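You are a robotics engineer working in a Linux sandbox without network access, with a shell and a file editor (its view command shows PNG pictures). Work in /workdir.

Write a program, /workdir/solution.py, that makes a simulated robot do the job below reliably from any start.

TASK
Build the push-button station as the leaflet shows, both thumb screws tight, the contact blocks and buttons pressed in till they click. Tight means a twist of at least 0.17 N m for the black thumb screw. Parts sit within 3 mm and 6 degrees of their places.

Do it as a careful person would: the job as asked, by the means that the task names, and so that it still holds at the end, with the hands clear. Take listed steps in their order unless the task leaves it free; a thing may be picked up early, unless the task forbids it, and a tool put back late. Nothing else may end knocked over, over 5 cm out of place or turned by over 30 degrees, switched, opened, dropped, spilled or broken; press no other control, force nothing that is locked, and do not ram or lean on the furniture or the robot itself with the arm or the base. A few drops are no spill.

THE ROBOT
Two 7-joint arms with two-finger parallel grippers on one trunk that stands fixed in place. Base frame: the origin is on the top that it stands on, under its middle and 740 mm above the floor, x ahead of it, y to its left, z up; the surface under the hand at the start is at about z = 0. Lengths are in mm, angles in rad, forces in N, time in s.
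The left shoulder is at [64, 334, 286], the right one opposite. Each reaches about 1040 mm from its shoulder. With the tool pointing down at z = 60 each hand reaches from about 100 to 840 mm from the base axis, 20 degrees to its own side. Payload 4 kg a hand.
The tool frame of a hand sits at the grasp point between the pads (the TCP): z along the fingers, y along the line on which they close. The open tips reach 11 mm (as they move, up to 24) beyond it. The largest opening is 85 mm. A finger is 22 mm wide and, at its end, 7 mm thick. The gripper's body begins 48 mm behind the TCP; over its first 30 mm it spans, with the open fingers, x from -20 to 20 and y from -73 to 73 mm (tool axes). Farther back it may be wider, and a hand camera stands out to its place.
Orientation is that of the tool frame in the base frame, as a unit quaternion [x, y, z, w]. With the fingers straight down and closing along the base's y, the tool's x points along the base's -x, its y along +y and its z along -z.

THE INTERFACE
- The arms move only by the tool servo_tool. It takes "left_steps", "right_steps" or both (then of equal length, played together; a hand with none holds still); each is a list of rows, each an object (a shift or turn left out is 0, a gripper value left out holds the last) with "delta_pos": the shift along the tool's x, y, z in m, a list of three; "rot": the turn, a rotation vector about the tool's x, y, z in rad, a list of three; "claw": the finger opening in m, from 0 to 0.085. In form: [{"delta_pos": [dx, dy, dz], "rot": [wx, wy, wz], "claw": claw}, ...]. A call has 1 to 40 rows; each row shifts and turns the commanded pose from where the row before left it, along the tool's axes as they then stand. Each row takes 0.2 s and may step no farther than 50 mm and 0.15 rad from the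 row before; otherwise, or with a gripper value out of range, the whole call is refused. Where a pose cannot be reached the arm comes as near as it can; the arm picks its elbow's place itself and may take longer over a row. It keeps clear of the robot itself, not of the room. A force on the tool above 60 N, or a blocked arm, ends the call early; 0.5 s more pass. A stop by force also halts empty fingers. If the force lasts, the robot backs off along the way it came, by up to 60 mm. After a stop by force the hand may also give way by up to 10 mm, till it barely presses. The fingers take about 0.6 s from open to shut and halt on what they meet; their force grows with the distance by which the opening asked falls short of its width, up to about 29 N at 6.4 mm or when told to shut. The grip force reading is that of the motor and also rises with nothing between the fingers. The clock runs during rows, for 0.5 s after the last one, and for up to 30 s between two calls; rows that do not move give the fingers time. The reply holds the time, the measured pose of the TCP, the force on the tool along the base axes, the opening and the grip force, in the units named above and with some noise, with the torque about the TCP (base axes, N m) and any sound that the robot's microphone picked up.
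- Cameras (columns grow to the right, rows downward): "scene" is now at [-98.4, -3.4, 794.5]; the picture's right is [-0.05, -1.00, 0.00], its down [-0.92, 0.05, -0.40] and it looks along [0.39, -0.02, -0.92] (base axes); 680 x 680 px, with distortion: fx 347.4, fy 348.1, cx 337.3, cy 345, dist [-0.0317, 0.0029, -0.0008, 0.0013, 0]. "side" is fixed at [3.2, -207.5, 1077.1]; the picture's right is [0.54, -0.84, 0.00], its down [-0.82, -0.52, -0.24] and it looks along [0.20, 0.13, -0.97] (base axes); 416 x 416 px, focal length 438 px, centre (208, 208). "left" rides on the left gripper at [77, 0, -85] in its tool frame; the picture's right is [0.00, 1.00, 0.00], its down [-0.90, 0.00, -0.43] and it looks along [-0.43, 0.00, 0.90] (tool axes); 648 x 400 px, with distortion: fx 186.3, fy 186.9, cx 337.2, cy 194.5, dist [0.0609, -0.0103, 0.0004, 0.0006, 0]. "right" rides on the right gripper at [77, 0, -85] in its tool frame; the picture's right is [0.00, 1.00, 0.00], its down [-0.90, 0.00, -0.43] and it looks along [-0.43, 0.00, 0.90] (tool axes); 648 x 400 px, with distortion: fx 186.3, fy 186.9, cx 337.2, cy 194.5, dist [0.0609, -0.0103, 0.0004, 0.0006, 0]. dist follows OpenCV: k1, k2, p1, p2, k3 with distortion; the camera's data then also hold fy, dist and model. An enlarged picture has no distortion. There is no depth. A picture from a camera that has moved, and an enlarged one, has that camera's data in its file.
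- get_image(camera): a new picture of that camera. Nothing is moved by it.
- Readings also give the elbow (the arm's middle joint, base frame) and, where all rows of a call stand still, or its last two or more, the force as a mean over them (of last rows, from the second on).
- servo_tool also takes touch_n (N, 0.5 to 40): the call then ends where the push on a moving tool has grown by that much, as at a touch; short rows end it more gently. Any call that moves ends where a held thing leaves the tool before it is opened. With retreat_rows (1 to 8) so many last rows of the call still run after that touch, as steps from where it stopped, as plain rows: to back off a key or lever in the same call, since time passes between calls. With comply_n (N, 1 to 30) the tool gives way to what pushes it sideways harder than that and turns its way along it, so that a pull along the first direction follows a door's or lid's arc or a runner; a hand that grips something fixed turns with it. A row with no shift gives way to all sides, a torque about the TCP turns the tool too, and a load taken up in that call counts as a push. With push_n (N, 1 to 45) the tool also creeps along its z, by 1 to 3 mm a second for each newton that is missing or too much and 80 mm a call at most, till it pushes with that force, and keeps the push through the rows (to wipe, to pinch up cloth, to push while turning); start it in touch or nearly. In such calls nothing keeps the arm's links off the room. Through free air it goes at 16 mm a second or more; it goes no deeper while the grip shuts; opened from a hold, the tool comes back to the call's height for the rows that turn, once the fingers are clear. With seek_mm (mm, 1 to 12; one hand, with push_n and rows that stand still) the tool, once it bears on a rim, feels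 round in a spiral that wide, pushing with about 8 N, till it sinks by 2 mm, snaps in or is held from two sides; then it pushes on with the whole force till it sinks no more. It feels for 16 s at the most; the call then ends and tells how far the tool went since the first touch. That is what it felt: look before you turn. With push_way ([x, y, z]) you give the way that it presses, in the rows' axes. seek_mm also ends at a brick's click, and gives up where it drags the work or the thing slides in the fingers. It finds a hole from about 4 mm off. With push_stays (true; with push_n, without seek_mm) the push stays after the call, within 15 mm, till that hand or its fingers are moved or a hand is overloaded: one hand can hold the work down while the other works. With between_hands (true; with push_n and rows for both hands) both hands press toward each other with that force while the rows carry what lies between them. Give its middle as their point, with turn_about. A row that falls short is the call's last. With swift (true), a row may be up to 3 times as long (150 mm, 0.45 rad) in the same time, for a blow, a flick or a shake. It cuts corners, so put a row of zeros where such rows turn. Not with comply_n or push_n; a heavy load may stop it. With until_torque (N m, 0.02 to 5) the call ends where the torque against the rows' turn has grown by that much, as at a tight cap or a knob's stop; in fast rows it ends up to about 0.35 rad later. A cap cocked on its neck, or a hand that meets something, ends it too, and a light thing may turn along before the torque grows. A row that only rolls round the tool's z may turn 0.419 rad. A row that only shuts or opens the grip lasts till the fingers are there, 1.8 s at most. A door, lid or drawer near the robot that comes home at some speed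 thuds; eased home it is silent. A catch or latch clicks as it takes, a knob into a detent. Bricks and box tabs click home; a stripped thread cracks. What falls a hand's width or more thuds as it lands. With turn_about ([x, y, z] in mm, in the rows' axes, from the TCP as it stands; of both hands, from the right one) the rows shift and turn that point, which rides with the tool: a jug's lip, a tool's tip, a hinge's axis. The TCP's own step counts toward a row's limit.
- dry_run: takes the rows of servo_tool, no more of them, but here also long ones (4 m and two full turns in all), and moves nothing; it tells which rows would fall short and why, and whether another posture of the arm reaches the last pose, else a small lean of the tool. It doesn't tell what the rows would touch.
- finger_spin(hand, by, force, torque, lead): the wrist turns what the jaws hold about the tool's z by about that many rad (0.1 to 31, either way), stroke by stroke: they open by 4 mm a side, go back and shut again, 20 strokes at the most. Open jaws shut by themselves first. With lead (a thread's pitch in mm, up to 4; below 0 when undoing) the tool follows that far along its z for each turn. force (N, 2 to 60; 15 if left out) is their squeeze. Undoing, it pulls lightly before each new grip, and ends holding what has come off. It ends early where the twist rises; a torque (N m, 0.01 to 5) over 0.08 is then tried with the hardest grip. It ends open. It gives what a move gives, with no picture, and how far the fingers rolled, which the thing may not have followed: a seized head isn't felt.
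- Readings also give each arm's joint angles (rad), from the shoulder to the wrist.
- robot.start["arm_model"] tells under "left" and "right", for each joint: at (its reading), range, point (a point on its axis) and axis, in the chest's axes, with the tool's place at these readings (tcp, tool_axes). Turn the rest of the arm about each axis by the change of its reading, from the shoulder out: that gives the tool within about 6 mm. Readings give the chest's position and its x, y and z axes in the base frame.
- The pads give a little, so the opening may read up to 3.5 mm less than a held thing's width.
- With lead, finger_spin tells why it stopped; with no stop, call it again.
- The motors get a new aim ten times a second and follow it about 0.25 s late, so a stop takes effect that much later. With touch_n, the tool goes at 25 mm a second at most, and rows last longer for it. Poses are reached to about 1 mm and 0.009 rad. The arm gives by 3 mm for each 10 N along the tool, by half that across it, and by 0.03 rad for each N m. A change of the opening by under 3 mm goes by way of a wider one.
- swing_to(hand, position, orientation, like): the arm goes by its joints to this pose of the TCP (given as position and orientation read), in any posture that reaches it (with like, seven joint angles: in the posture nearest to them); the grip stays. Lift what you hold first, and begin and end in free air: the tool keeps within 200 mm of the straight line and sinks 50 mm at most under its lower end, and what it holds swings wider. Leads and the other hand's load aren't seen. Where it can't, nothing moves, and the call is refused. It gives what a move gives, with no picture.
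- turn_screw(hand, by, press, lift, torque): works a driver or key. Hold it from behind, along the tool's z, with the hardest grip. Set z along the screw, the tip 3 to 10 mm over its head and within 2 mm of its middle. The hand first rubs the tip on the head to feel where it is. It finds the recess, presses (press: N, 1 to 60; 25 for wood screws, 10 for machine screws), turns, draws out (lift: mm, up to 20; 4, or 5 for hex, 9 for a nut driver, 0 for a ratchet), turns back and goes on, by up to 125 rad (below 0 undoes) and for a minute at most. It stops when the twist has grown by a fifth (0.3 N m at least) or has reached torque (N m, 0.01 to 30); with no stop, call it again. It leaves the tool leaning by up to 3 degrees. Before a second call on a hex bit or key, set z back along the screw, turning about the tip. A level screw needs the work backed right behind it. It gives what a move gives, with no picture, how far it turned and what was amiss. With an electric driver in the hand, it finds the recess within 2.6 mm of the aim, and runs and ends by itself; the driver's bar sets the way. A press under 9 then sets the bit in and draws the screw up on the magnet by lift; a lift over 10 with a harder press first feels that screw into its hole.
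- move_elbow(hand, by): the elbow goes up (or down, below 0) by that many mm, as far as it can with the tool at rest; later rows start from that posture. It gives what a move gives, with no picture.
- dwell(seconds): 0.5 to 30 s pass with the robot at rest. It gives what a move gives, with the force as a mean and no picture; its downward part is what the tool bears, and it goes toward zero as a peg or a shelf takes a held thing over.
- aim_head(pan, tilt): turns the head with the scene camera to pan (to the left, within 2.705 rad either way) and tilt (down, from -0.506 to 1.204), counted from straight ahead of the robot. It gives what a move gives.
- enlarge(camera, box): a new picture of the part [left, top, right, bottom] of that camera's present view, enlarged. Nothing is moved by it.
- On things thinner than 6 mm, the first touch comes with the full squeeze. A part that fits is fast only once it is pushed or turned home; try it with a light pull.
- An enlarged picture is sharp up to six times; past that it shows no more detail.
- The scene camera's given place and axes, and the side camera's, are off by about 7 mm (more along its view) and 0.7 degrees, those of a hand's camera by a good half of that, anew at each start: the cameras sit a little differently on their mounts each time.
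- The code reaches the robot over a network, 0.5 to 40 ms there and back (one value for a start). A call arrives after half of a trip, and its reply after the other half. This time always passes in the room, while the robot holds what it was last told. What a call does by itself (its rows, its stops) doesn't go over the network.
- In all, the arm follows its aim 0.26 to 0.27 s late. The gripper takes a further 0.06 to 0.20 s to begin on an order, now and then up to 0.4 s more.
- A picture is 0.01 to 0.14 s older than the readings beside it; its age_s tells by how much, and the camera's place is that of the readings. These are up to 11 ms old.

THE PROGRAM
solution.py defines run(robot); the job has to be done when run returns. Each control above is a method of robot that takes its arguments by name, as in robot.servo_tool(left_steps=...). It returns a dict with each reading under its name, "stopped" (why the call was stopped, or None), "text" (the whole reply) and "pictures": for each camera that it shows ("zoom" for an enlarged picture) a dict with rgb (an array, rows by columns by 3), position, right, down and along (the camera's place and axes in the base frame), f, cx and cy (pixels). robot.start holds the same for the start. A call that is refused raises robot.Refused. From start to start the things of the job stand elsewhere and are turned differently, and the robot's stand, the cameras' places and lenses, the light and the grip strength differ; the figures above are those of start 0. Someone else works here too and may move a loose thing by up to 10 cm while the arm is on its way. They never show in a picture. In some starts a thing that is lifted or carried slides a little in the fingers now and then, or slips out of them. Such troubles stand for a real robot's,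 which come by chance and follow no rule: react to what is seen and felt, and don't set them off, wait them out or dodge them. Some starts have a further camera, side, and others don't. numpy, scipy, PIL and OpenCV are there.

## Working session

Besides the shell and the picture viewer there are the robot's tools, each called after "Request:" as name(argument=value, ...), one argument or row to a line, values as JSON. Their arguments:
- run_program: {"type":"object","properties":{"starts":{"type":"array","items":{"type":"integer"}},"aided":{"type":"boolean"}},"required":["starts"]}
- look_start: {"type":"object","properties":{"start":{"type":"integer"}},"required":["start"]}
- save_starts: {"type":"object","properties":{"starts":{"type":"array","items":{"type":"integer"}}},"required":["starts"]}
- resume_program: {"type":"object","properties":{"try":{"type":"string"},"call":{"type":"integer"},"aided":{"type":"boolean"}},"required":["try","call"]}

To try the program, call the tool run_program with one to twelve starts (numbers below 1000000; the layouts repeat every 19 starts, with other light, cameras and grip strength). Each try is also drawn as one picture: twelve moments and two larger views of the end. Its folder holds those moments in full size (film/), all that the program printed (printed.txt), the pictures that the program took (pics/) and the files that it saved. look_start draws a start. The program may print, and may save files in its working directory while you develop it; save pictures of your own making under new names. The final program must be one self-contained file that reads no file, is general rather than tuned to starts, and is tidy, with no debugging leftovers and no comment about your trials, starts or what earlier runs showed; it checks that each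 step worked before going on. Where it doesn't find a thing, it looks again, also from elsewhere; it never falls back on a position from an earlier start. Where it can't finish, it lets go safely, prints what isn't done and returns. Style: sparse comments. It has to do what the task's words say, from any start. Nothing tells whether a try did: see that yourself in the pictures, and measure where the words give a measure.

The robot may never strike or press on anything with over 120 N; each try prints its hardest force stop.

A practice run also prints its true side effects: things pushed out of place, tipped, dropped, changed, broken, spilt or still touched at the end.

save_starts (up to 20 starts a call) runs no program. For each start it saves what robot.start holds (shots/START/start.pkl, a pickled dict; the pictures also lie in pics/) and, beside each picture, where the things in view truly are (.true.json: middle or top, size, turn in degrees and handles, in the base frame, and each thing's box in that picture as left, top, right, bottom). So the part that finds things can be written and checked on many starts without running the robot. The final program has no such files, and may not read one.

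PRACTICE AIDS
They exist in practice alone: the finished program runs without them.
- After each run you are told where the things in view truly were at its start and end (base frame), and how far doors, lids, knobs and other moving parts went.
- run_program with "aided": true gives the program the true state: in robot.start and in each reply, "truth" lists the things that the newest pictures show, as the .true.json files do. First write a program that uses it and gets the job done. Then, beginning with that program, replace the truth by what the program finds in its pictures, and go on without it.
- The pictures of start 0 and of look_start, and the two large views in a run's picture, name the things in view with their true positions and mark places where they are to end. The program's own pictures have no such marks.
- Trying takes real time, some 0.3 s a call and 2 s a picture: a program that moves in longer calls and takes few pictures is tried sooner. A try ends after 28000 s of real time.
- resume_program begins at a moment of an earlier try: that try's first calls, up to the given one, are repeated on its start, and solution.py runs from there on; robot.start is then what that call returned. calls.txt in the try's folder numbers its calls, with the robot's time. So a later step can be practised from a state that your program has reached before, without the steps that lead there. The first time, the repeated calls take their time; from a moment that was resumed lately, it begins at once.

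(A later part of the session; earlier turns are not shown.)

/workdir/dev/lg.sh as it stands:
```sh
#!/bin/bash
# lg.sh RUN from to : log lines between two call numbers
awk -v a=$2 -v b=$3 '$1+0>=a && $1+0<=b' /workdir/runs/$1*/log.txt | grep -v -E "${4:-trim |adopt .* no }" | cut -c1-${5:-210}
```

```bash
cd /workdir; cat src/40_arm.py
```

```text
# ---------------------------------------------------------------- arms

class Trouble(Exception):
    pass


class NoWay(Trouble):
    pass


def tip_length(width):
    return np.sqrt(57.15 ** 2 - (width / 2 - 5.5) ** 2) - 32.8


@cache
def hand_boxes(width):
    """Low and high corners of the boxes that make up a hand; the first four are its fingers."""
    half, tip = width / 2, tip_length(width)
    side = [(11, half, half + 7.5, tip - 38, tip), (9, half + 7.5, half + 14.5, tip - 42, tip - 8),
            (15, half - 1, half + 35, tip - 62, tip - 39), (20, 0, max(half + 35, 66), -100, min(tip - 60, -48))]
    boxes = [([-x, min(s * a, s * b), low], [x, max(s * a, s * b), high]) for x, a, b, low, high in side for s in (-1, 1)]
    boxes += [([-38, -38, -150], [38, 38, -100]), ([-57, -18, -122], [-31, 18, -83]), ([38, -14, -128], [101, 14, -82]),
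              ([0, -46, -200], [77, 46, -146])]
    return np.array(boxes, float)


CORNERS = np.array(list(product((0, 1), repeat=3)))
SIDES = np.array([[1, 0], [0, -1], [-1, 0], [0, 1]])


@cache
def hand_points(width):
    """Points all through the fingers and the front of the gripper."""
    return np.concatenate([list(product(*(np.linspace(a, b, int((b - a) / step) + 2) for a, b in zip(low, high))))
                           for (low, high), step in zip(hand_boxes(width), (4,) * 4 + (9,) * 4)])


def box_distances(boxes, points):
    """For each box, how far the nearest of the points (3 x N) is; zero if one lies inside."""
    middles, halves = np.float32(boxes.mean(1).T[..., None]), np.float32((boxes[:, 1] - boxes[:, 0]).T[..., None] / 2)
    squares = sum(np.maximum(np.abs(axis - middle) - half, 0) ** 2 for axis, middle, half in zip(points, middles, halves))
    return np.sqrt(squares.min(1, initial=1e6))


class Chain:
    """An arm's kinematics, from the robot's own model."""

    def __init__(self, start, hand):
        model, chest = start["arm_model"][hand], pose(start["chest position"], np.transpose(start["chest axes"]))
        self.limits = np.array(model["range"])
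        self.points = apply(chest, model["point"] + [model["tcp"]])
        self.axes = unit(np.array(model["axis"]) @ chest[:3, :3].T)
        self.tool = chest[:3, :3] @ np.transpose(model["tool_axes"])
        self.points, self.axes, tool = self.forward(-np.array(model["at"]))
        self.tool = tool[:3, :3]

    def forward(self, joints):
        turns = np.array(list(accumulate((cv2.Rodrigues(v)[0] for v in self.axes * np.asarray(joints)[:, None]), np.dot)))
        links = (turns @ (self.points[1:] - self.points[:-1])[..., None])[..., 0]
        points = np.concatenate([self.points[:1], links]).cumsum(0)
        return points, (turns @ self.axes[..., None])[..., 0], pose(points[7], turns[6] @ self.tool)

    def solve(self, T, swivel=0.0, near=None):
        """Joint angles for this pose with the third one given, or None."""
        if near is None:
            upper, lower, hand = (np.linalg.norm(self.points[a] - self.points[a + 2]) for a in (1, 3, 5))
            wrist = T[:3, 3] - hand * T[:3, 2] - self.points[1]
            span = np.linalg.norm(wrist)
            bend = np.arccos(np.clip((span ** 2 - upper ** 2 - lower ** 2) / (2 * upper * lower), -1, 1))
            if not 0.25 < bend < self.limits[3, 1] + 0.03:
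                return None
            side, ahead = lower * np.sin(bend) * np.sin(swivel), lower * np.sin(bend) * np.cos(swivel)
            flat = np.sqrt(max(wrist[0] ** 2 + wrist[1] ** 2 - side ** 2, 1))
            heading = np.arctan2(wrist[1], wrist[0]) - np.arctan2(side * self.axes[2, 2], flat)
            pitch = np.arctan2(flat, wrist[2]) - np.arctan2(ahead, upper + lower * np.cos(bend))
            joints = np.array([heading * self.axes[0, 2], pitch, swivel, bend, 0, 0, 0])
            M = self.tool @ self.forward(joints)[2][:3, :3].T @ T[:3, :3] @ self.tool.T
            joints[4:] = (np.arctan2(M[1, 2], M[0, 2]) * self.axes[4, 2], np.arccos(np.clip(M[2, 2], -1, 1)),
                          np.arctan2(M[2, 1], -M[2, 0]) * self.axes[6, 2])
        else:
            joints = np.array(near, float)
        free = [0, 1, 3, 4, 5, 6]
        for _ in range(15):
            points, axes, tool = self.forward(joints)
            error = np.r_[T[:3, 3] - points[7], 300 * rotvec(T @ inv(tool))]
            if np.abs(error).max() < 0.5:
                if near is None:
                    joints = (joints + np.pi) % (2 * np.pi) - np.pi
                return joints if self.slack(joints).min() > 0.04 else None
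            J = np.c_[np.cross(axes, points[7] - points[:7]), 300 * axes].T[:, free]
            joints[free] += np.clip(np.linalg.solve(J.T @ J + 30 * np.eye(6), J.T @ error), -0.4, 0.4)
        return None

    def slack(self, joints):
        return np.minimum(joints - self.limits[:, 0], self.limits[:, 1] - joints)

    def strain(self, joints):
        """How awkward a posture is: near its limits the arm shifts its elbow by itself."""
        return np.maximum(0, np.array([0.6, 0.5, 0.5, 0.15, 0.6, 0.25, 0.9]) - self.slack(joints)) @ [2, 2, 2, 8, 2, 4, 2] \
            + 0.6 * abs(joints[2]) + 3 * max(0, 0.3 - abs(joints[5]))

    @lru_cache(8)
    def balls(self, joints):
        """Centres and radii of balls that cover the arm from above its shoulder on; the last one is the hand."""
        p, _, tool = self.forward(joints)
        centres = [p[a] + np.arange(first, count + 1)[:, None] / count * (p[b] - p[a])
                   for a, b, first, count in ((1, 3, 2, 9), (3, 5, 1, 7), (5, 6, 1, 3))]
        return np.concatenate(centres + [apply(tool, [[10, 0, -70]])]), np.r_[np.full(17, 52.0), 68, 105]


def robot_points(chains):
    """Points on the trunk and on the columns that carry the shoulders."""
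    rings = [lifted(circle(57), z) for z in range(0, 50, 6)]
    rings += [lifted(walk(rectangle(210, 56, -27), 4)[0], z) for z in range(72, 112, 6)]
    rings += [lifted(circle(26, -10 - 0.15 * (z - 100), sides=16), z) for z in range(100, 800, 12)]
    rings += [np.array([-80, 0, 810]) + 75 * sphere_points(150)]
    columns = {hand: np.concatenate([lifted(circle(48 if z < 170 else 56, *chain.points[0, :2]), z) for z in range(0, 340, 7)])
               for hand, chain in chains.items()}
    return np.concatenate(rings), columns


class Cloud:
    def __init__(self, points):
        self.points, self.columns = points, np.float32(points.T).copy()
        self.tree = cKDTree(points[np.unique(np.round(points / 5), axis=0, return_index=True)[1]])

    def distances(self, points, limit):
        """Roughly how far these points are from the cloud, or infinity beyond the limit."""
        return self.tree.query(points, eps=0.02, distance_upper_bound=limit)[0]

    def within(self, T, low, high):
        """The points (3 x N) inside a box in the frame T."""
        x, y, z = local = np.float32(T[:3, :3].T) @ self.columns - np.float32(T[:3, 3] @ T[:3, :3])[:, None]
        return local[:, (x > low[0]) & (x < high[0]) & (y > low[1]) & (y < high[1]) & (z > low[2]) & (z < high[2])]


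class Room:
    """What the arms must keep clear of."""

    def __init__(self, chains):
        self.box = Thing("box", np.eye(4))
        self.things, self.chains, self.barred = [self.box], chains, []
        self.table = np.c_[SIDES, [3000] * 4]
        self.trunk, self.columns = robot_points(chains)

    def cloud(self, without=()):
        points = [apply(thing.T, thing.shape.hull) for thing in self.things if thing not in without and not thing.held]
        return Cloud(np.concatenate(points + [self.trunk, *self.columns.values()]))

    def strays(self):
        """The loose parts that lie in the box or on it."""
        return [thing for thing in self.things if thing.loose and (np.abs(apply(inv(self.box.T), thing.middle)[:2]) < (100, 32)).all()]

    def bars(self, hand, T):
        """Whether the robot has said that this hand can't get to a pose like T."""
        return any(hand == who and (apart(T, barred) < np.array([15, 0.2])).all() for who, barred in self.barred)

    def on_table(self, points, sides=4):
        """How far inside the table's far, right, near and left edges the points lie."""
        return (self.table[:sides, 2] - points[:, :2] @ self.table[:sides, :2].T).min(1)

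    def off_walls(self, points):
        return self.on_table(points, 2)

    def hand_room(self, cloud, T, width, reach=30.0):
        """Free space round the fingers and round the rest of the hand, up to the reach."""
        boxes = hand_boxes(round(width))
        corners = apply(T, boxes[:, CORNERS, [0, 1, 2]].reshape(-1, 3))
        gaps = np.minimum(corners[:, 2], self.off_walls(corners) - 15).reshape(-1, 8).min(1)
        points = cloud.within(T, (-57 - reach, -78 - reach, -200 - reach), (101 + reach, 78 + reach, 25 + reach))
        gaps[8:] = np.minimum(gaps[8:], box_distances(boxes[8:], points[:, points[2] < reach - 82]))
        points = points[:, np.abs(points[0]) < 20 + reach]
        points[1] = np.abs(points[1])
        gaps[:8] = np.minimum(gaps[:8], box_distances(boxes[1:8:2], points).repeat(2))
        return min(gaps[:4].min(), reach), min(gaps[4:].min(), reach)

    def arm_room(self, cloud, hand, joints, other_joints):
        centres, radii = self.chains[hand].balls(tuple(joints))
        others, other_radii = self.chains[other(hand)].balls(tuple(other_joints))
        spans = np.linalg.norm(centres[:, None] - others, axis=2) - radii[:, None] - other_radii
        centres, radii = centres[:-1], radii[:-1]
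        return min((cloud.distances(centres[2:], 100) - radii[2:]).min(), spans.min(),
                   (np.minimum(self.off_walls(centres) - 20, centres[:, 2]) - radii).min())


def other(hand):
    return HANDS[hand == "left"]


def row(start, end):
    step = inv(start) @ end
    return {"delta_pos": (step[:3, 3] / 1000).tolist(), "rot": rotvec(step).tolist()}


# A part in a hand, the grasp that was meant, and the part's pose in the tool frame.
Load = namedtuple("Load", "thing grasp grip")


class Body:
    """The robot's moves, with the commanded poses and the last readings."""

    def __init__(self, robot):
        self.robot, self.reply = robot, robot.start
        self.chains = {hand: Chain(robot.start, hand) for hand in HANDS}
        self.room = Room(self.chains)
        self.aim = {hand: self.tool(hand) for hand in HANDS}
        self.load = dict.fromkeys(HANDS)
        self.sounds = ""

    def tool(self, hand):
        return pose(self.reply[f"{hand}_position"], Rotation.from_quat(self.reply[f"{hand}_orientation"]).as_matrix())

    def joints(self, hand):
        return np.array(self.reply[f"{hand}_joint angles"])

    def width(self, hand):
        return self.reply[f"{hand}_width"]

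    def force(self, hand):
        return np.array(self.reply.get(f"{hand}_mean force") or self.reply[f"{hand}_ft_force"])

    def solids(self, without=None):
        """Convex solids, each as points on it, that cover the robot, leaving out one arm."""
        solids = [self.room.trunk[self.room.trunk[:, 2] < 112], self.room.trunk[abs(self.room.trunk[:, 2] - 350) < 250]]
        for hand in HANDS:
            points, _, tool = self.chains[hand].forward(self.joints(hand))
            solids.append(self.room.columns[hand][::5])
            if hand != without:
                solids += [np.r_[a + 58 * SIGHTS[::3], b + 58 * SIGHTS[::3]] for a, b in zip(points[:6], points[1:7])]
                solids.append(apply(tool, hand_boxes(round(self.width(hand)))[:, CORNERS, [0, 1, 2]].reshape(-1, 3)))
        return solids

    def note(self, reply):
        self.reply = reply
        self.sounds += " ".join(line for line in reply["text"].splitlines() if "sound" in line or "heard" in line)
        return reply["stopped"]

    def servo(self, hand, rows, **options):
        return self.note(self.robot.servo_tool(**{f"{hand}_steps": rows}, **options))

    def rest(self, hand, rows=1):
        self.servo(hand, [{}] * rows)

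    def open(self, hand, width):
        self.servo(hand, [{"claw": float(np.clip(width, 0, 85)) / 1000}] * 2)

    def glide(self, hand, T, step=30.0, touch=None):
        """Go straight to T. With touch, say whether something stopped the hand; else a stop is trouble."""
        start = self.aim[hand]
        length, angle = apart(start, T)
        count = int(np.ceil(max(length / step, angle / min(0.12, step / 150), 1)))
        way = [between(start, T, i / count) for i in range(count + 1)]
        rows = [row(a, b) for a, b in zip(way, way[1:])] + ([] if touch else [{}])
        for i in range(0, len(rows), 40):
            stopped = self.servo(hand, rows[i:i + 40], **({"touch_n": touch} if touch else {}))
            if stopped:
                self.aim[hand] = self.tool(hand)
                if touch and "row's line" in stopped:
                    done = (self.tool(hand) - start)[:3, 3] @ (T - start)[:3, 3] / max(length, 1e-6) ** 2
                    self.aim[hand] = between(start, T, np.clip(done, 0, 1))
                    return True
                raise Trouble(f"the {hand} hand was stopped: {stopped}")
        self.aim[hand] = T
        if apart(self.tool(hand), T)[0] > (3 if "out of reach" in self.reply["text"] else 12):
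            self.aim[hand] = self.tool(hand)
            self.room.barred.append((hand, T))
            raise Trouble(f"the {hand} hand fell short")
        return False

    def can_reach(self, reach, rise=50):
        """Ask the robot whether the hand can close in from where it is, and rise again."""
        way = [self.aim[reach.hand], reach.hover, reach.T @ shift(z=1.5), shift(z=rise) @ reach.T]
        if "fall short" in self.robot.dry_run(**{f"{reach.hand}_steps": list(map(row, way, way[1:]))})["text"]:
            self.room.barred.append((reach.hand, reach.T))
        return not self.room.bars(reach.hand, reach.T)

    def trim(self, hand, T, within=0.3):
        """Take out the small error with which the arm has come to T."""
        for leeway in (1, 1, 1, 1, 1.2, 1.3, 1.4, 1.5, 1.7, 2, 2.3, 2.6):
            length, angle = apart(self.tool(hand), T)
            if length > 6:
                self.aim[hand] = self.tool(hand)
                raise Trouble(f"the {hand} hand isn't where it should be")
            if np.linalg.norm((self.tool(hand) - T)[:3, 3] * [1, 1, 0.6]) < leeway * within and angle < leeway * 0.012:
                break
            if self.servo(hand, [row(self.tool(hand), between(self.tool(hand), T, 0.8)), {}]):
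                self.aim[hand] = self.tool(hand)
                raise Trouble(f"the {hand} hand was stopped")
        self.aim[hand] = T

    def push(self, hand, force, rows, move=np.eye(4), **options):
        """Press straight down, and meanwhile make the move."""
        way = [between(self.aim[hand], move @ self.aim[hand], i / rows) for i in range(rows + 1)]
        steps = [row(a, b) if max(apart(a, b)) > 1e-6 else {} for a, b in zip(way, way[1:])]
        self.servo(hand, steps, push_n=force, push_way=(-self.tool(hand)[2, :3]).tolist(), **options)
        self.aim[hand] = self.tool(hand)

    def press(self, hand, force, rows=8):
        """Push till the force is there or something snaps."""
        for _ in range(4):
            self.push(hand, force, rows)
            if self.force(hand)[2] > 0.5 * force or "snap" in self.sounds:
                break

    def ease(self, hand):
        for _ in range(3):
            if self.force(hand)[2] < 3:
                break
            self.push(hand, 1, 7)

    def carried(self, hand):
        """The part in this hand, with its pose brought up to date."""
        load = self.load[hand]
        load.thing.T = self.tool(hand) @ load.grip
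        return load.thing

    def posture(self, cloud, hand, poses, margin=12.0):
        """The easiest posture in which the arm passes through these poses: (strain, joints at each) or None."""
        chain, best = self.chains[hand], None
        for swivel in (0.0, 0.45, -0.45, 0.9, -0.9):
            if best and best[0] < 0.6 * abs(swivel) + 0.2:
                break
            found = []
            for T in poses:
                joints = chain.solve(T, swivel, found[-1] if found else None)
                if joints is None or self.room.arm_room(cloud, hand, joints, self.parked(other(hand))) < margin:
                    break
                found.append(joints)
            else:
                strain = max(map(chain.strain, found))
                if not best or strain < best[0]:
                    best = strain, found
        return best

    def parked(self, hand):
        heading = 0.5 if hand == "left" else 0.0
        return np.array([heading * self.chains[hand].axes[0, 2], -0.3, 0, 1.3, 0, 1.3, 0])

    def free_space(self, cloud, hand, joints):
        tool = self.chains[hand].forward(joints)[2]
        gaps = [*self.room.hand_room(cloud, tool, self.width(hand)),
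                self.room.arm_room(cloud, hand, joints, self.joints(other(hand))) + 10]
        if self.load[hand]:
            thing, _, grip = self.load[hand]
            points = apply(tool @ grip, thing.shape.hull[::7])
            gaps += [cloud.distances(points, 40).min() - 3, points[:, 2].min()]
        return min(gaps)

    def way_room(self, cloud, hand, stops):
        """The least free space on a way through these postures."""
        least = np.inf
        for start, end in zip(stops, stops[1:]):
            for part in np.linspace(0, 1, int(np.abs(end - start).max() / 0.04) + 3)[1:]:
                least = min(least, self.free_space(cloud, hand, start + part * (end - start)))
                if least <= 0:
                    return least
        return least

    def ways(self, cloud, hand, start, end):
        """Ways between two postures, the simplest first."""
        chain = self.chains[hand]

        def moved(joints, offset):
            found = chain.solve(shift(*offset) @ chain.forward(joints)[2], near=joints)
            return joints if found is None else found

        def freer(joints):
            options = [moved(joints, offset) for offset in (*lifted(circle(110, sides=8), 40), *lifted(circle(60, sides=8), 0))]
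            return max(options, key=lambda option: self.free_space(cloud, hand, option) + 3 * self.way_room(cloud, hand, [joints, option]))

        def tucked(joints):
            return np.array([joints[0], -0.1, 0, 2.0, 0, 1.2, joints[6]])

        def vias(a, b):
            yield []
            yield [moved((a + b) / 2, (0, 0, 80))]
            a_high, b_high = moved(a, (0, 0, 90)), moved(b, (0, 0, 90))
            yield from ([a_high], [b_high], [a_high, b_high], [moved(a, (0, 0, 200)), moved(b, (0, 0, 200))],
                        [a_high, tucked(a), tucked(b), b_high], [a_high, self.parked(hand), b_high])

        yield from ([start, *via, end] for via in vias(start, end))
        a, b = freer(start), freer(end)
        yield from ([start, a, *via, b, end] for via in vias(a, b))

    def swing(self, hand, joints, T=None, splits=3):
        chain, start = self.chains[hand], self.joints(hand)
        T = chain.forward(joints)[2] if T is None else T
        try:
            stopped = self.note(self.robot.swing_to(hand=hand, position=T[:3, 3].tolist(), like=joints.tolist(),
                                                    orientation=Rotation.from_matrix(T[:3, :3]).as_quat().tolist()))
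        except self.robot.Refused as refusal:
            if not splits:
                raise NoWay(f"the {hand} arm can't get there: {refusal}")
            self.swing(hand, (start + joints) / 2, splits=splits - 1)
            return self.swing(hand, joints, T, splits - 1)
        self.aim[hand] = self.tool(hand) if stopped else T
        if stopped:
            raise Trouble(f"the {hand} arm was stopped: {stopped}")

    def travel(self, hand, joints, T=None):
        """Swing to a posture, by way of others where the direct way is tight."""
        start, cloud = self.joints(hand), self.room.cloud()
        enough = min(22, *(max(self.free_space(cloud, hand, end) - 1, 3) for end in (start, joints)))
        best, best_room = None, 0
        for way in self.ways(cloud, hand, start, joints):
            room = self.way_room(cloud, hand, way)
            if room > best_room + 2:
                best, best_room = way, room
            if best_room >= enough:
                break
        if not best:
            raise NoWay(f"there is no free way for the {hand} arm")
        for stop in best[1:-1]:
            if np.abs(stop - self.joints(hand)).max() > 0.05:
                self.swing(hand, stop)
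        self.swing(hand, joints, T)

    def park(self, hand):
        if np.abs(self.joints(hand) - self.parked(hand)).max() > 0.3:
            self.travel(hand, self.parked(hand))

    def bring(self, reach, alone=True):
        """Take a hand to where it begins to close in; say whether it got there."""
        if alone:
            self.park(other(reach.hand))
        try:
            self.travel(reach.hand, reach.joints, reach.hover)
        except NoWay:
            self.room.barred.append((reach.hand, reach.T))
            return False
        return True
```

```bash
cd /workdir; dev/lg.sh 028_start203 370 470 | head -90
```

```text
 374    610 spin 12.0 [-87.6   0.1  91.9] t0.3 y-175.9 j7 -2.672 -2.225 w 34.6 fingers rolled: 12.008 / strokes: 5
 382    674 spin 12.0 [-88.   -0.4  90. ] t0.8 y-143.8 j7 -2.232 -1.784 w 34.6 fingers rolled: 12.008 / strokes: 5
 388    704 spin 12.0 [-87.5  -0.5  89.9] t0.7 y-40.2 j7 -1.791 -0.353 w 34.6 fingers rolled: 2.112 / strokes: 3 / stopped: the twist at the wrist rose to the torque asked for
 392    719 spin 12.0 [-87.4  -0.9  89.3] t0.2 y-64.1 j7 -0.363 -0.695 w 34.6 fingers rolled: 0.297 / strokes: 2 / stopped: the twist at the wrist rose to the torque asked for
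 395    722 station v107 wide True [-0.21 -0.17  0.16] [0.99, 0.92] [1.0, 0.9]
 396    722 seat v108 screw s0.81 [-87.3   0.   44.2] t0.3 y0.1
 396    722 == end left screw part True done True real 671 cpu 90 peak 562 MB
 396    722 == begin right screw try 1
 396    722 PLAN screw right cost 1.7/0.0 w10.6+22 lean nan slant 0 aside at [171.1 134.9  16. ] 6.7s
 399    731 scan right v109 [171.1 134.9  16. ] gone [] missing []
 400    731 refresh v110 True screw [171.3 134.6  16. ] t180 s0.82 c239 sc604 moved [ 0.  -0.2 -0. ] t180 n2
 400    731 PLAN screw right cost 1.2/0.0 w10.6+14 lean nan slant 0 aside at [171.2 134.7  16. ] 2.6s
 401    731 == take 
 405    738 confirm v111 True s0.84 moved [-0.  -0.2  0. ]
 415    749 TROUBLE the fingers missed the screw [0.1, 25.1]
 415    749 == recover
 419    753 == hunt 
 421    757 scan scene v112 [320.   0.   0.] gone [] missing []
 422    757 scan scene v113 [320. 330.   0.] gone [] missing []
 423    757 scan scene v114 [ 320. -330.    0.] gone [] missing []
 423    757 == review
 426    766 station v115 wide True [-0.45 -0.08  0.04] [1.0, 0.99] [1.0, 0.99]
 426    766 == begin right screw try 2
 426    766 PLAN screw right cost 2.0/0.0 w10.7+14 lean nan slant 0 aside at [171.2 134.4  16. ] 12.7s
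 430    791 scan right v116 [171.2 134.4  16. ] gone [] missing []
 431    791 refresh v117 True screw [170.5 135.   16. ] t180 s0.79 c152 sc529 moved [-0.   0.4  0. ] t180 n3
 431    791 PLAN screw right cost 1.2/0.0 w10.7+22 lean nan slant 0 aside at [171.2 134.8  16. ] 3.8s
 432    791 == take 
 436    799 confirm v118 True s0.76 moved [-0.7  0.4  0. ]
 441    806 TROUBLE the fingers missed the screw [0.1, 32.6]
 441    806 == recover
 445    810 == hunt 
 447    815 scan scene v119 [320.   0.   0.] gone [] missing []
 448    815 scan scene v120 [320. 330.   0.] gone [] missing []
 449    815 scan scene v121 [ 320. -330.    0.] gone [] missing []
 449    815 == review
 452    824 station v122 wide True [ 0.06  0.25 -0.05] [1.0, 0.99] [1.0, 0.99]
 452    824 == begin right screw try 3
 452    824 PLAN screw right cost 2.0/0.0 w10.7+22 lean nan slant 0 aside at [170.5 135.2  16. ] 10.0s
 456    848 scan right v123 [170.5 135.2  16. ] gone [] missing []
 457    848 refresh v124 True screw [170.7 135.2  16. ] t180 s0.84 c173 sc550 moved [ 0.6 -0.3  0. ] t180 n3
 457    848 PLAN screw right cost 1.2/0.0 w10.7+22 lean nan slant 0 aside at [171.1 134.9  16. ] 5.3s
 458    848 == take 
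 462    858 confirm v125 True s0.78 moved [-0.2  0.2 -0. ]
 470    867 TROUBLE the fingers missed the screw [0.1, 32.6]
 470    867 == recover
```

```bash
cd /workdir; cat src/20_shapes.py | sed -n 1,279p | grep -n -i -E "screw|RESTS|class Thing" ; sed -n '/^class Thing/,$p' src/20_shapes.py; dev/lg.sh 028_start203 470 900 'trim |adopt .* no |scan |station ' | head -70; python3 dev/vw.py 028_start203 110 111 124 125 -s 0.8
```

```text
161:SEATS, SEAT_Y, SCREW_X = (-48.0, 0.0, 48.0), -5.0, 87.0
177:    for x in (-SCREW_X, SCREW_X):
193:    for x in (-SCREW_X, SCREW_X):
207:def screw_shape():
245:SHAPES = {"box": box_shape(), "cover": cover_shape(), "screw": screw_shape(), "leaflet": leaflet_shape(),
252:RESTS = {sort: [turn(x=np.radians(x)) @ turn(y=np.radians(y)) for x, y in ways] for sort, ways in {
253:    "block": ((0, 0), (0, 90), (90, 0), (180, 0)), "screw": ((0, 0), (66, 0), (90, 0), (180, 0)),
258:class Thing:
269:        return self.sort in RESTS and not self.fitted and not self.held
class Thing:
    def __init__(self, kind, T):
        self.kind, self.T, self.sightings = kind, T, []
        self.fitted = self.held = self.shifted = False
        self.shape, self.sort = SHAPES[kind], kind.split()[-1]
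        if self.shape.symmetry == 0:
            level = np.cross([0, 0, 1], T[:3, 2]) if abs(T[2, 2]) < 0.99 else np.cross([0, 1, 0], T[:3, 2])
            self.T = pose(T[:3, 3], np.c_[unit(level), np.cross(T[:3, 2], unit(level)), T[:3, 2]])

    @property
    def loose(self):
        return self.sort in RESTS and not self.fitted and not self.held

    @property
    def middle(self):
        return apply(self.T, self.shape.middle)

    @property
    def corners(self):
        return apply(self.T, self.shape.corners)


 470    867 TROUBLE the fingers missed the screw [0.1, 32.6]
 470    867 == recover
 474    871 == hunt 
 478    876 == review
 481    885 == begin right screw try 4
 481    885 PLAN screw right cost 2.0/0.0 w10.7+22 lean nan slant 0 aside at [170.9 135.1  16. ] 12.6s
 486    912 refresh v131 True screw [170.6 136.5  16. ] t180 s0.81 c135 sc511 moved [-0.2  1.4 -0. ] t180 n1
 486    912 PLAN screw right cost 1.2/0.0 w10.7+14 lean nan slant 0 aside at [170.6 136.5  16. ] 4.9s
 487    912 == take 
 491    921 confirm v132 True s0.82 moved [ 0.2 -0.  -0. ]
 501    932 in_hand v133 True change [-0.5  0.4  0.1] [-0.5  0.2  0. ] vs nominal [-0.1  0.4 -0.5] [-0.5  0.6  0. ] ['0.85/345', '0.93/356'] w 10.4
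 501    932 == lay_aside 
 507    948 touch left 6.2 [-201.3   78.6   42.1] t179.9 y-117.4 F [-1.  -0.5  0.8]
 512    952 refresh v136 True screw [323.9 199.2  26. ] t180 s0.88 c295 sc736 moved [-1.1 -1.5 -0.1] t180 n1
 512    952 == end right screw part False done False real 885 cpu 161 peak 562 MB
 512    952 == begin right screw try 5
 512    952 PLAN screw right cost 15.8/0.4 w22.5+9 lean -180 slant 0 aside at [323.9 199.2  26. ] 0.9s
 516    956 refresh v138 True screw [324.1 198.9  26. ] t180 s0.91 c320 sc808 moved [ 0.1 -0.2 -0. ] t180 n2
 516    956 PLAN screw right cost 15.7/0.4 w22.5+9 lean -180 slant 0 aside at [324.  199.1  26. ] 1.0s
 517    956 == take 
 521    961 confirm v139 True s0.88 moved [ 0.1 -0.1  0. ]
 533    974 in_hand v140 True change [-0.2  0.4  0.2] [-0.   0.4 -0. ] vs nominal [-0.1  0.4  0.2] [-0.   0.4 -0. ] ['0.87/447', '0.87/455'] w 23.2
 533    974 == lay_aside 
 539    980 touch left 5.6 [-204.9    4.5   41.6] t179.8 y-31.5 F [ 0.7 -0.9  1.6]
 544    984 refresh v143 True screw [250.2 199.8  26. ] t180 s0.89 c307 sc733 moved [-0.6  0.   0.4] t180 n1
 544    984 == end right screw part False done False real 913 cpu 166 peak 562 MB
 544    984 == begin right screw try 6
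 544    984 PLAN screw right cost 15.7/0.4 w22.5+9 lean -180 slant 0 aside at [250.2 199.8  26. ] 1.1s
 548    988 refresh v145 True screw [250.3 199.6  26. ] t180 s0.88 c311 sc749 moved [ 0.  -0.1 -0. ] t180 n2
 548    988 PLAN screw right cost 15.7/0.4 w22.5+9 lean -180 slant 0 aside at [250.2 199.7  26. ] 0.8s
 549    988 == take 
 553    994 confirm v146 True s0.85 moved [ 0.2  0.1 -0. ]
 566   1007 in_hand v147 True change [-0.1  0.4  0.3] [-0.2  0.5 -0. ] vs nominal [-0.1  0.4  0.4] [-0.2  0.5  0. ] ['0.83/486', '0.83/510'] w 22.9
 566   1007 == lay_aside 
 572   1013 touch left 5.9 [-200.    78.7   41.9] t179.7 y-40.7 F [-0.2 -0.4  0.7]
 577   1017 refresh v150 True screw [324.3 199.2  26. ] t180 s0.91 c282 sc736 moved [-0.9 -0.2  0.1] t180 n1
 577   1017 == end right screw part False done False real 942 cpu 170 peak 562 MB
 577   1017 == begin right screw try 7
 577   1017 PLAN screw right cost 15.7/0.4 w22.5+9 lean -180 slant 0 aside at [324.3 199.2  26. ] 1.0s
 581   1021 refresh v152 True screw [324.6 199.2  26. ] t180 s0.91 c294 sc772 moved [ 0.2  0.  -0. ] t180 n2
 581   1021 PLAN screw right cost 15.7/0.4 w22.5+9 lean -180 slant 0 aside at [324.4 199.2  26. ] 0.6s
 582   1021 == take 
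 586   1026 confirm v153 True s0.89 moved [0.2 0.  0. ]
 599   1039 in_hand v154 True change [-0.8  0.5  0.3] [ 0.1  0.3 -0. ] vs nominal [-0.2  0.5  1.1] [ 0.1  0.7 -0. ] ['0.85/459', '0.87/477'] w 23.0
 599   1039 == lay_aside 
 605   1046 touch left 6.0 [-205.8    4.9   41.9] t179.9 y43.0 F [-0.2  0.3  0.2]
 610   1050 refresh v157 True screw [250.7 200.4  26. ] t180 s0.90 c322 sc772 moved [-0.5 -0.2  0.1] t180 n1
 610   1050 == end right screw part False done False real 971 cpu 174 peak 562 MB
 610   1050 == begin right screw try 8
 610   1050 PLAN screw right cost 15.7/0.4 w22.5+9 lean -180 slant 0 aside at [250.7 200.4  26. ] 1.0s
 614   1054 refresh v159 True screw [250.8 200.1  26. ] t180 s0.88 c299 sc723 moved [ 0.1 -0.1 -0. ] t180 n2
 614   1054 PLAN screw right cost 15.7/0.4 w22.5+9 lean -180 slant 0 aside at [250.7 200.2  26. ] 1.1s
 615   1054 == take 
 619   1060 confirm v160 True s0.88 moved [ 0.1 -0.2 -0. ]
 629   1070 in_hand v161 True change [-0.1  0.4  0.3] [ 0.1  0.5 -0. ] vs nominal [0.2 0.4 0.2] [ 0.1  0.6 -0. ] ['0.86/530', '0.83/508'] w 22.8
 629   1070 == lay_aside 
 635   1076 touch left 6.0 [-200.2   77.9   41.9] t179.9 y-38.8 F [0.5 1.  0.3]
 640   1080 refresh v164 True screw [324.  199.7  26. ] t180 s0.90 c275 sc756 moved [-0.4  0.1  0.1] t180 n1
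 640   1080 == end right screw part False done False real 999 cpu 179 peak 562 MB
 640   1080 == begin right screw try 9
 640   1080 PLAN screw right cost 15.7/0.4 w22.5+9 lean -180 slant 0 aside at [324.  199.7  26. ] 0.9s
 644   1084 refresh v166 True screw [324.1 199.6  26. ] t180 s0.90 c282 sc742 moved [ 0.1 -0.  -0. ] t180 n2
 644   1084 PLAN screw right cost 15.7/0.4 w22.5+9 lean -180 slant 0 aside at [324.  199.6  26. ] 1.3s
 645   1084 == take 
 649   1090 confirm v167 True s0.89 moved [ 0.1 -0.2  0. ]
 657   1098 in_hand v168 True change [-0.5  0.5  0.2] [0.1 0.2 0. ] vs nominal [0.7 0.5 0.7] [ 0.1 -0.1  0. ] ['0.88/460', '0.85/443'] w 22.7
 657   1098 == lay_aside 
 663   1105 touch left 5.8 [-205.7    3.1   41.7] t179.9 y145.8 F [-0.1 -0.3 -0.3]
 668   1108 refresh v171 True screw [248.8 200.1  26. ] t180 s0.82 c304 sc706 moved [-0.5 -0.2  0.3] t180 n1
 668   1108 == end right screw part False done False real 1025 cpu 183 peak 562 MB
```

View /workdir/dev/out.png

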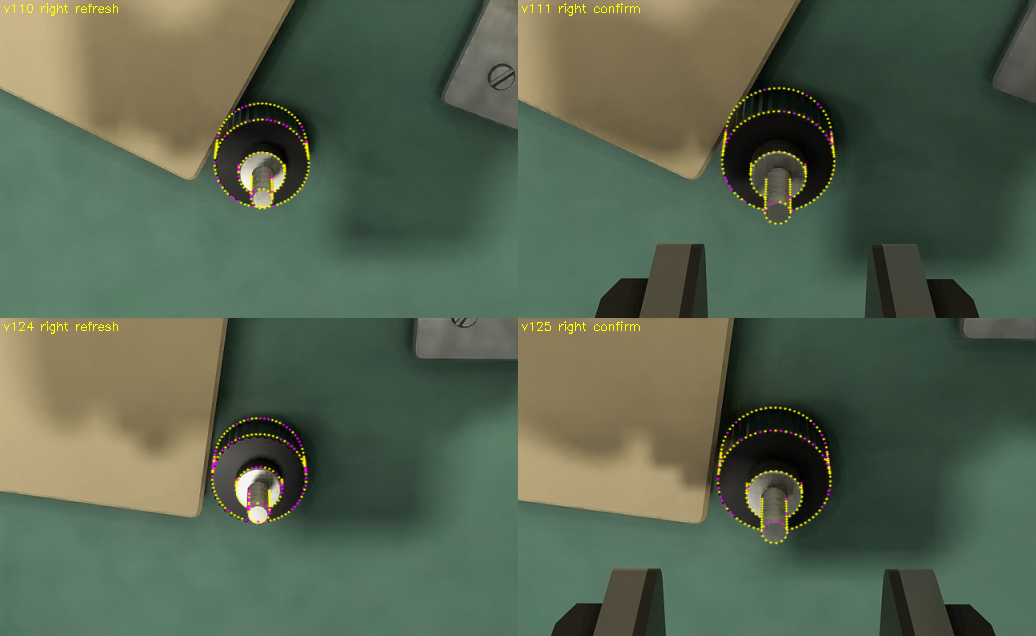

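```bash
cd /workdir; sed -n 155,257p src/20_shapes.py; dev/lg.sh 028_start204 0 2000 'trim |adopt .* no |scan |station ' | grep -n -E "SABOT|TROUBLE|PLAN|TAKEN" | tail -22
```

```text
                    xy = centre + radius * np.array([np.cos(angle), np.sin(angle)])
                    rows.append(np.array([[*xy, z, 0, 0, 1] for z in levels]))
        rows = np.concatenate(rows)[::every]
        return rows[~hidden(self.planes, eye, rows[:, :3])]


SEATS, SEAT_Y, SCREW_X = (-48.0, 0.0, 48.0), -5.0, 87.0
BOX_FLOOR, BOX_TOP, BOARD_TOP = 8.0, 50.0, 10.0
COVER_LIP, COVER_TOP = 4.0, 12.0
PLATE_HOLE, PLATE_TOP, PLATE_REST = -6.6, 5.0, 16.8
STEM, SHANK = 20.0, 14.0
LEAFLET_LEAN = turn(x=np.radians(63))


def box_shape():
    shape = Shape(3, 2.5).prism(rectangle(219.4, 103.2), 0, 4.2, "", "top", 4)
    for wall in (rectangle(153, 2.8, 0, -27.6), rectangle(153, 2.8, 0, 27.6),
                 rectangle(21.7, 58, -87.15), rectangle(21.7, 58, 87.15),
                 np.array([[-76.3, -26.2], [-66.3, -26.2], [-76.3, -16.2]])):
        shape.prism(wall, 4, BOX_TOP, "yellow", "")
    shape.prism(rectangle(152.6, 52.4), 4, BOX_FLOOR, "yellow", "").edge(rectangle(195.5, 57.8), BOX_TOP, 5)
    shape.edge(np.array([[-66.3, -26.2], [76.3, -26.2], [76.3, 26.2], [-76.3, 26.2], [-76.3, -16.2]]), BOX_TOP)
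    for x in (-SCREW_X, SCREW_X):
        shape.edge(circle(2.8, x), BOX_TOP)
    for x in SEATS:
        shape.edge(rectangle(28.4, 40.5, x, SEAT_Y), 13)
    return shape


def cover_shape():
    shape = Shape(3, 2).prism(rectangle(195.8, 57.8), COVER_LIP, 11.4, "pale", "top", 5)
    shape.edge(rectangle(195.8, 57.8), COVER_LIP, 5)
    for side in (-1, 1):
        shape.prism(rectangle(151.4, 2.2, 0, 24.5 * side), 0, COVER_LIP, "pale", "")
        shape.prism(rectangle(2.2, 46.8, 74.6 * side), 0, COVER_LIP, "pale", "")
    for x, y in ((75.7, 25.6), (73.5, 23.4)):
        shape.edge(np.array([[9 - x, -y], [x, -y], [x, y], [-x, y], [-x, 9 - y]]), 0)
    shape.edge(np.array([[-95, -26], [-79, -26], [-95, -14.6]]), COVER_TOP)
    for x in (-SCREW_X, SCREW_X):
        shape.edge(circle(3.1, x), COVER_TOP).edge(circle(3.1, x), COVER_LIP)
    for x in SEATS:
        shape.hole(circle(11.6, x, SEAT_Y), COVER_TOP).edge(circle(11.6, x, SEAT_Y), COVER_LIP)
        shape.edge(rectangle(37.6, 48.7, x, 1.5), COVER_TOP + 2, 2)
    return shape


def block_shape():
    shape = Shape(2.5, symmetry=2).prism(rectangle(21.9, 33.9), 0, 12.2, "black", "bottom sides")
    shape.prism(rectangle(21.8, 33.8), 12.2, 27.9, "own").prism(rectangle(9, 9), 27.9, 33.3, "pale", "top")
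    return shape.drum(2.85, 27.9, 29.5, "pale", "top", y=11.5).drum(2.85, 27.9, 29.5, "pale", "top", y=-11.5)


def screw_shape():
    shape = Shape(2, symmetry=0).drum(2.3, 0, SHANK, "", "bottom sides").drum(5.4, SHANK, 20, "", "bottom sides")
    return shape.drum(11.25, 20, 32, "black")


def plate_shape():
    shape = Shape(2.5).prism(rectangle(35.8, 46.8), 0, PLATE_TOP, "own").hole(circle(11.7, 0, PLATE_HOLE), PLATE_TOP)
    shape.prism(rectangle(35.8, 11.8, 0, 17.5), PLATE_TOP, 9.7, "own", "top sides")
    return shape.prism(rectangle(33.1, 9.7, 0, 17.5), 9.7, 9.8, "pale", "top")


def button_shape(mushroom):
    shape = Shape(2.5, symmetry=0).drum(11, 0.4, STEM, "black").drum(15, STEM, 31.2, "").drum(13.9, 31.2, 33, "", "top")
    if mushroom:
        return shape.drum(11, 33, 36.5, "own", "sides").drum(17.4, 36.5, 45.7, "own").drum(14.4, 45.7, 48.8, "own", "top")
    return shape.drum(11.8, 33, 34, "own", "top")


def contact_board_shape():
    shape = Shape(4, 5).prism(rectangle(230, 200), 0, BOARD_TOP, "wood", "top", 4)
    for y in (-76, -20):
        shape.drum(8, BOARD_TOP, 25, "wood", "top", -82.2, y).edge(circle(3.6, -82.2, y), 25)
    return shape


def button_board_shape():
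    shape = Shape(4, 5).prism(rectangle(210, 200), 0, BOARD_TOP, "wood", "top", 4)
    for x in (-68, 0, 68):
        shape.drum(17, BOARD_TOP, 31, "wood", "top", x, 45).edge(circle(13, x, 45), 31)
        shape.prism(rectangle(34, 30, x, -53.5), BOARD_TOP, PLATE_REST - 0.5, "", "")
    return shape


def leaflet_shape():
    return Shape(10, 8).prism(rectangle(420, 297, 0, 148.5), -3, 0, "own", "top", 8)


COLOURS = ("green", "red", "blue")
SHAPES = {"box": box_shape(), "cover": cover_shape(), "screw": screw_shape(), "leaflet": leaflet_shape(),
          "contact board": contact_board_shape(), "button board": button_board_shape(), "red button": button_shape(True),
          **dict.fromkeys(("green button", "blue button"), button_shape(False)),
          **dict.fromkeys(("green block", "red block"), block_shape()),
          **dict.fromkeys(("green plate", "red plate", "blue plate"), plate_shape())}

# The ways in which each sort of part can lie, the upright one first.
RESTS = {sort: [turn(x=np.radians(x)) @ turn(y=np.radians(y)) for x, y in ways] for sort, ways in {
    "block": ((0, 0), (0, 90), (90, 0), (180, 0)), "screw": ((0, 0), (66, 0), (90, 0), (180, 0)),
    "button": ((0, 0), (86, 0), (180, 0)), "plate": ((0, 0), (-90, 0), (0, 90), (0, -90), (188, 0)),
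    "cover": ((0, 0), (180, 0))}.items()}


176: 486   1035 TROUBLE there is no way to take the screw [61.7, 34.7]
181: 497   1057 PLAN None 4.2s
185: 507   1087 PLAN None 3.6s
186: 507   1087 TROUBLE there is no way to take the screw [61.7, 34.7]
191: 518   1108 PLAN None 5.0s
195: 528   1138 PLAN None 4.3s
196: 528   1138 TROUBLE there is no way to take the screw [61.7, 34.7]
201: 539   1160 PLAN None 4.9s
205: 549   1188 PLAN None 3.0s
206: 549   1188 TROUBLE there is no way to take the screw [61.7, 34.7]
211: 560   1208 PLAN None 5.0s
215: 570   1238 PLAN None 3.7s
216: 570   1238 TROUBLE there is no way to take the screw [61.7, 34.7]
221: 581   1259 PLAN None 4.6s
225: 591   1289 PLAN None 6.0s
226: 591   1289 TROUBLE there is no way to take the screw [61.7, 34.7]
231: 602   1311 PLAN None 4.4s
235: 612   1341 PLAN None 4.3s
236: 612   1341 TROUBLE there is no way to take the screw [61.7, 34.7]
241: 623   1363 PLAN None 5.0s
245: 633   1394 PLAN None 4.4s
246: 633   1394 TROUBLE there is no way to take the screw [61.7, 34.7]
```

```bash
cd /workdir; dev/lg.sh 028_start209 205 300 'trim |adopt .* no ' 200; ls runs/028_start198 runs/028_start204 | tr '\n' ' '
```

```text
 208    301 station v69 wide True [0.31 0.11 0.11] [0.88] [0.88]
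 209    301 seat v70 red block s0.97 [ 0.1 -5.   8.9] t0.4 y-179.9
 209    301 == end middle red block part True done True real 315 cpu 65 peak 742 MB
 209    301 == begin cover try 1
 209    301 PLAN cover right cost 2.2/0.2 w57.8+14 lean 0 slant 1 fit at [155.7 236.1   6. ] 0.7s
 213    316 scan right v71 [155.7 236.1   6. ] gone [] missing []
 214    316 refresh v72 True cover [155.8 236.3   5.7] t0 s0.95 c9851 sc15073 moved [ 0.1  0.2 -0.3] t0 n1
 214    316 PLAN cover right cost 1.7/0.6 w57.8+14 lean 0 slant 0 fit at [155.8 236.3   5.7] 0.3s
 215    316 == take 
 218    319 confirm v73 True s0.50 moved [-1.6 -2.4 -0. ]
 228    329 in_hand v74 False change [0. 0. 0.] [0. 0. 0.] vs nominal [ 0.1  0.  -0.3] [ 0.  -0.3  0. ] ['0.33/-14', '0.24/444'] w 57.9
 228    329 TROUBLE the cover sits strangely in the fingers [33.5, 57.9]
 228    329 == recover
 231    333 == lay_aside 
 234    341 scan right v75 [372.2 150.   34.1] gone [] missing []
 237    344 touch left 11.7 [229.3  -7.7  15.7] t0.1 y-94.9 F [ 0.5 -0.4 -1.9]
 241    348 scan right v76 [349.9 150.1  21.4] gone [] missing []
 242    348 refresh v77 True cover [422.3 150.1  15.4] t2 s0.92 c3841 sc6398 moved [72.4  0.  -6. ] t2 n1
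 242    348 == hunt 
 244    357 scan scene v78 [320.   0.   0.] gone [] missing []
 245    357 scan scene v79 [320. 330.   0.] gone [] missing []
 246    357 scan scene v80 [ 320. -330.    0.] gone [] missing []
 246    357 == review
 249    364 station v81 wide True [-0.32 -0.04 -0.03] [0.98] [0.98]
 249    364 == begin cover try 2
 249    364 PLAN cover right cost 1.8/0.4 w57.8+9 lean 0 slant 2 fit at [422.3 150.1  15.4] 0.4s
 253    380 scan right v82 [422.3 150.1  15.4] gone [] missing []
 254    380 refresh v83 True cover [422.4 149.9  15.2] t0 s0.90 c9115 sc13268 moved [ 0.1 -0.2 -0.2] t0 n1
 254    380 PLAN cover right cost 0.8/0.2 w57.8+14 lean 0 slant 0 fit at [422.4 149.9  15.2] 0.2s
 255    380 == take 
 259    384 confirm v84 True s0.88 moved [ 0.2 -0.1  0.1]
 266    392 in_hand v85 True change [ 0.2 -0.  -0.6] [0.  1.  0.2] vs nominal [ 0.4 -0.  -0.4] [0.  1.  0.2] ['0.85/6359', '0.82/6235'] w 57.9
 266    392 == deliver  cover
 268    398 said swing_to stopped (right hand): the held thing left the tool; the commanded pose is now the measured one
 268    405 TROUBLE the right arm was stopped: stopped (right hand): the held thing left the tool; the commanded pose is now the measured one [33.9, 0.0]
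 268    405 == recover
 270    406 == hunt 
 273    410 scan scene v86 [320.   0.   0.] gone [] missing ['cover']
 275    410 adopt scene v89 TAKEN cover [461.8  45.9  25.4] t14 s0.54 c6290 sc4665
 275    410 scan scene v88 [320. 330.   0.] gone [] missing []
 276    410 scan scene v90 [ 320. -330.    0.] gone [] missing []
 276    410 == review
 279    420 station v91 wide True [ 0.38 -0.11  0.06] [0.89] [0.88]
 279    420 == begin cover try 3
 279    420 PLAN cover left cost 2.2/0.6 w57.8+22 lean 0 slant 14 fit at [461.8  45.9  25.4] 0.7s
 282    426 scan left v92 [461.8  45.9  25.4] gone [] missing []
 283    426 refresh v93 True cover [466.2  46.2  21.7] t16 s0.52 c6370 sc4849 moved [ 4.5  0.3 -3.6] t16 n1
 283    426 PLAN cover left cost 2.1/0.4 w57.8+22 lean -7 slant 11 fit at [466.2  46.2  21.7] 0.6s
 284    426 == take 
 287    430 confirm v94 True s0.48 moved [-0.7 -0.2  0.5]
 295    439 in_hand v95 False change [0. 0. 0.] [0. 0. 0.] vs nominal [ 0.1  0.  -0.2] [-0.   0.2  0. ] ['0.44/2105', '0.33/2397'] w 58.0
 295    439 TROUBLE the cover sits strangely in the fingers [58.0, 0.0]
 295    439 == recover
 297    442 == lay_aside 
 297    442 TROUBLE there is no free way for the left arm [58.0, 0.0]
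 297    442 TROUBLE there is no free way for the left arm [58.0, 0.0]
 297    442 TROUBLE there is no free way for the left arm [58.0, 0.0]
 297    442 TROUBLE there is no free way for the left arm [58.0, 0.0]
 297    442 TROUBLE there is no free way for the left arm [58.0, 0.0]
 297    442 TROUBLE there is no free way for the left arm [58.0, 0.0]
 297    442 TROUBLE there is no place to put the cover down [58.0, 0.0]
 297    442 == put_down
runs/028_start198: calls.txt film film.png log.txt pics printed.txt solution.py state_0.pkl state_1004.pkl state_1024.pkl state_1044.pkl state_1064.pkl state_1084.pkl state_116.pkl state_149.pkl state_184.pkl state_230.pkl state_280.pkl state_337.pkl state_400.pkl state_432.pkl state_477.pkl state_512.pkl state_55.pkl state_567.pkl state_623.pkl state_655.pkl state_692.pkl state_741.pkl state_794.pkl state_844.pkl state_864.pkl state_884.pkl state_904.pkl state_924.pkl state_94.pkl state_944.pkl state_964.pkl state_984.pkl views.pkl  runs/028_start204: calls.txt film film.png log.txt pics printed.txt solution.py state_0.pkl state_103.pkl state_148.pkl state_195.pkl state_241.pkl state_292.pkl state_351.pkl state_371.pkl state_392.pkl state_413.pkl state_434.pkl state_455.pkl state_476.pkl state_497.pkl state_518.pkl state_539.pkl state_56.pkl state_560.pkl state_581.pkl state_602.pkl state_623.pkl views.pkl 
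```

```bash
cd /workdir; dev/lg.sh 028_start209 297 330 'trim |adopt .* no ' 200 | tail -n +8; python3 dev/vw.py 028_start209 72 73 74 93 94 95 -s 0.7 -c 2
```

```text
 297    442 TROUBLE there is no place to put the cover down [58.0, 0.0]
 297    442 == put_down
 301    454 == recover
 303    456 == hunt 
 306    465 scan scene v96 [320.   0.   0.] gone [] missing []
 307    465 scan scene v97 [320. 330.   0.] gone [] missing []
 308    465 scan scene v98 [ 320. -330.    0.] gone [] missing []
 308    465 == review
 311    472 station v99 wide True [-0.22  0.29 -0.01] [0.89] [0.89]
 311    472 == begin cover try 4
 311    472 PLAN cover left cost 2.6/0.3 w57.8+22 lean -15 slant 11 fit at [464.7  44.8  27.8] 0.5s
 314    478 scan left v100 [464.7  44.8  27.8] gone [] missing []
 315    478 refresh v101 True cover [420.7  29.8  37.9] t19 s0.79 c7092 sc9196 moved [-44.  -14.9  10.1] t19 n1
 315    478 PLAN cover left cost 1.7/0.0 w57.8+22 lean 0 slant 19 fit at [420.7  29.8  37.9] 0.6s
 319    490 scan left v102 [420.7  29.8  37.9] gone [] missing []
 320    490 refresh v104 True cover [422.2  30.   36.6] t21 s0.88 c9476 sc13663 moved [ 1.5  0.1 -1.4] t21 n2
 320    490 PLAN cover left cost 1.3/0.0 w57.8+22 lean 0 slant 21 fit at [422.2  30.   36.6] 0.3s
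 321    490 == take 
 324    495 confirm v105 True s0.89 moved [0.1 0.4 0. ]
```

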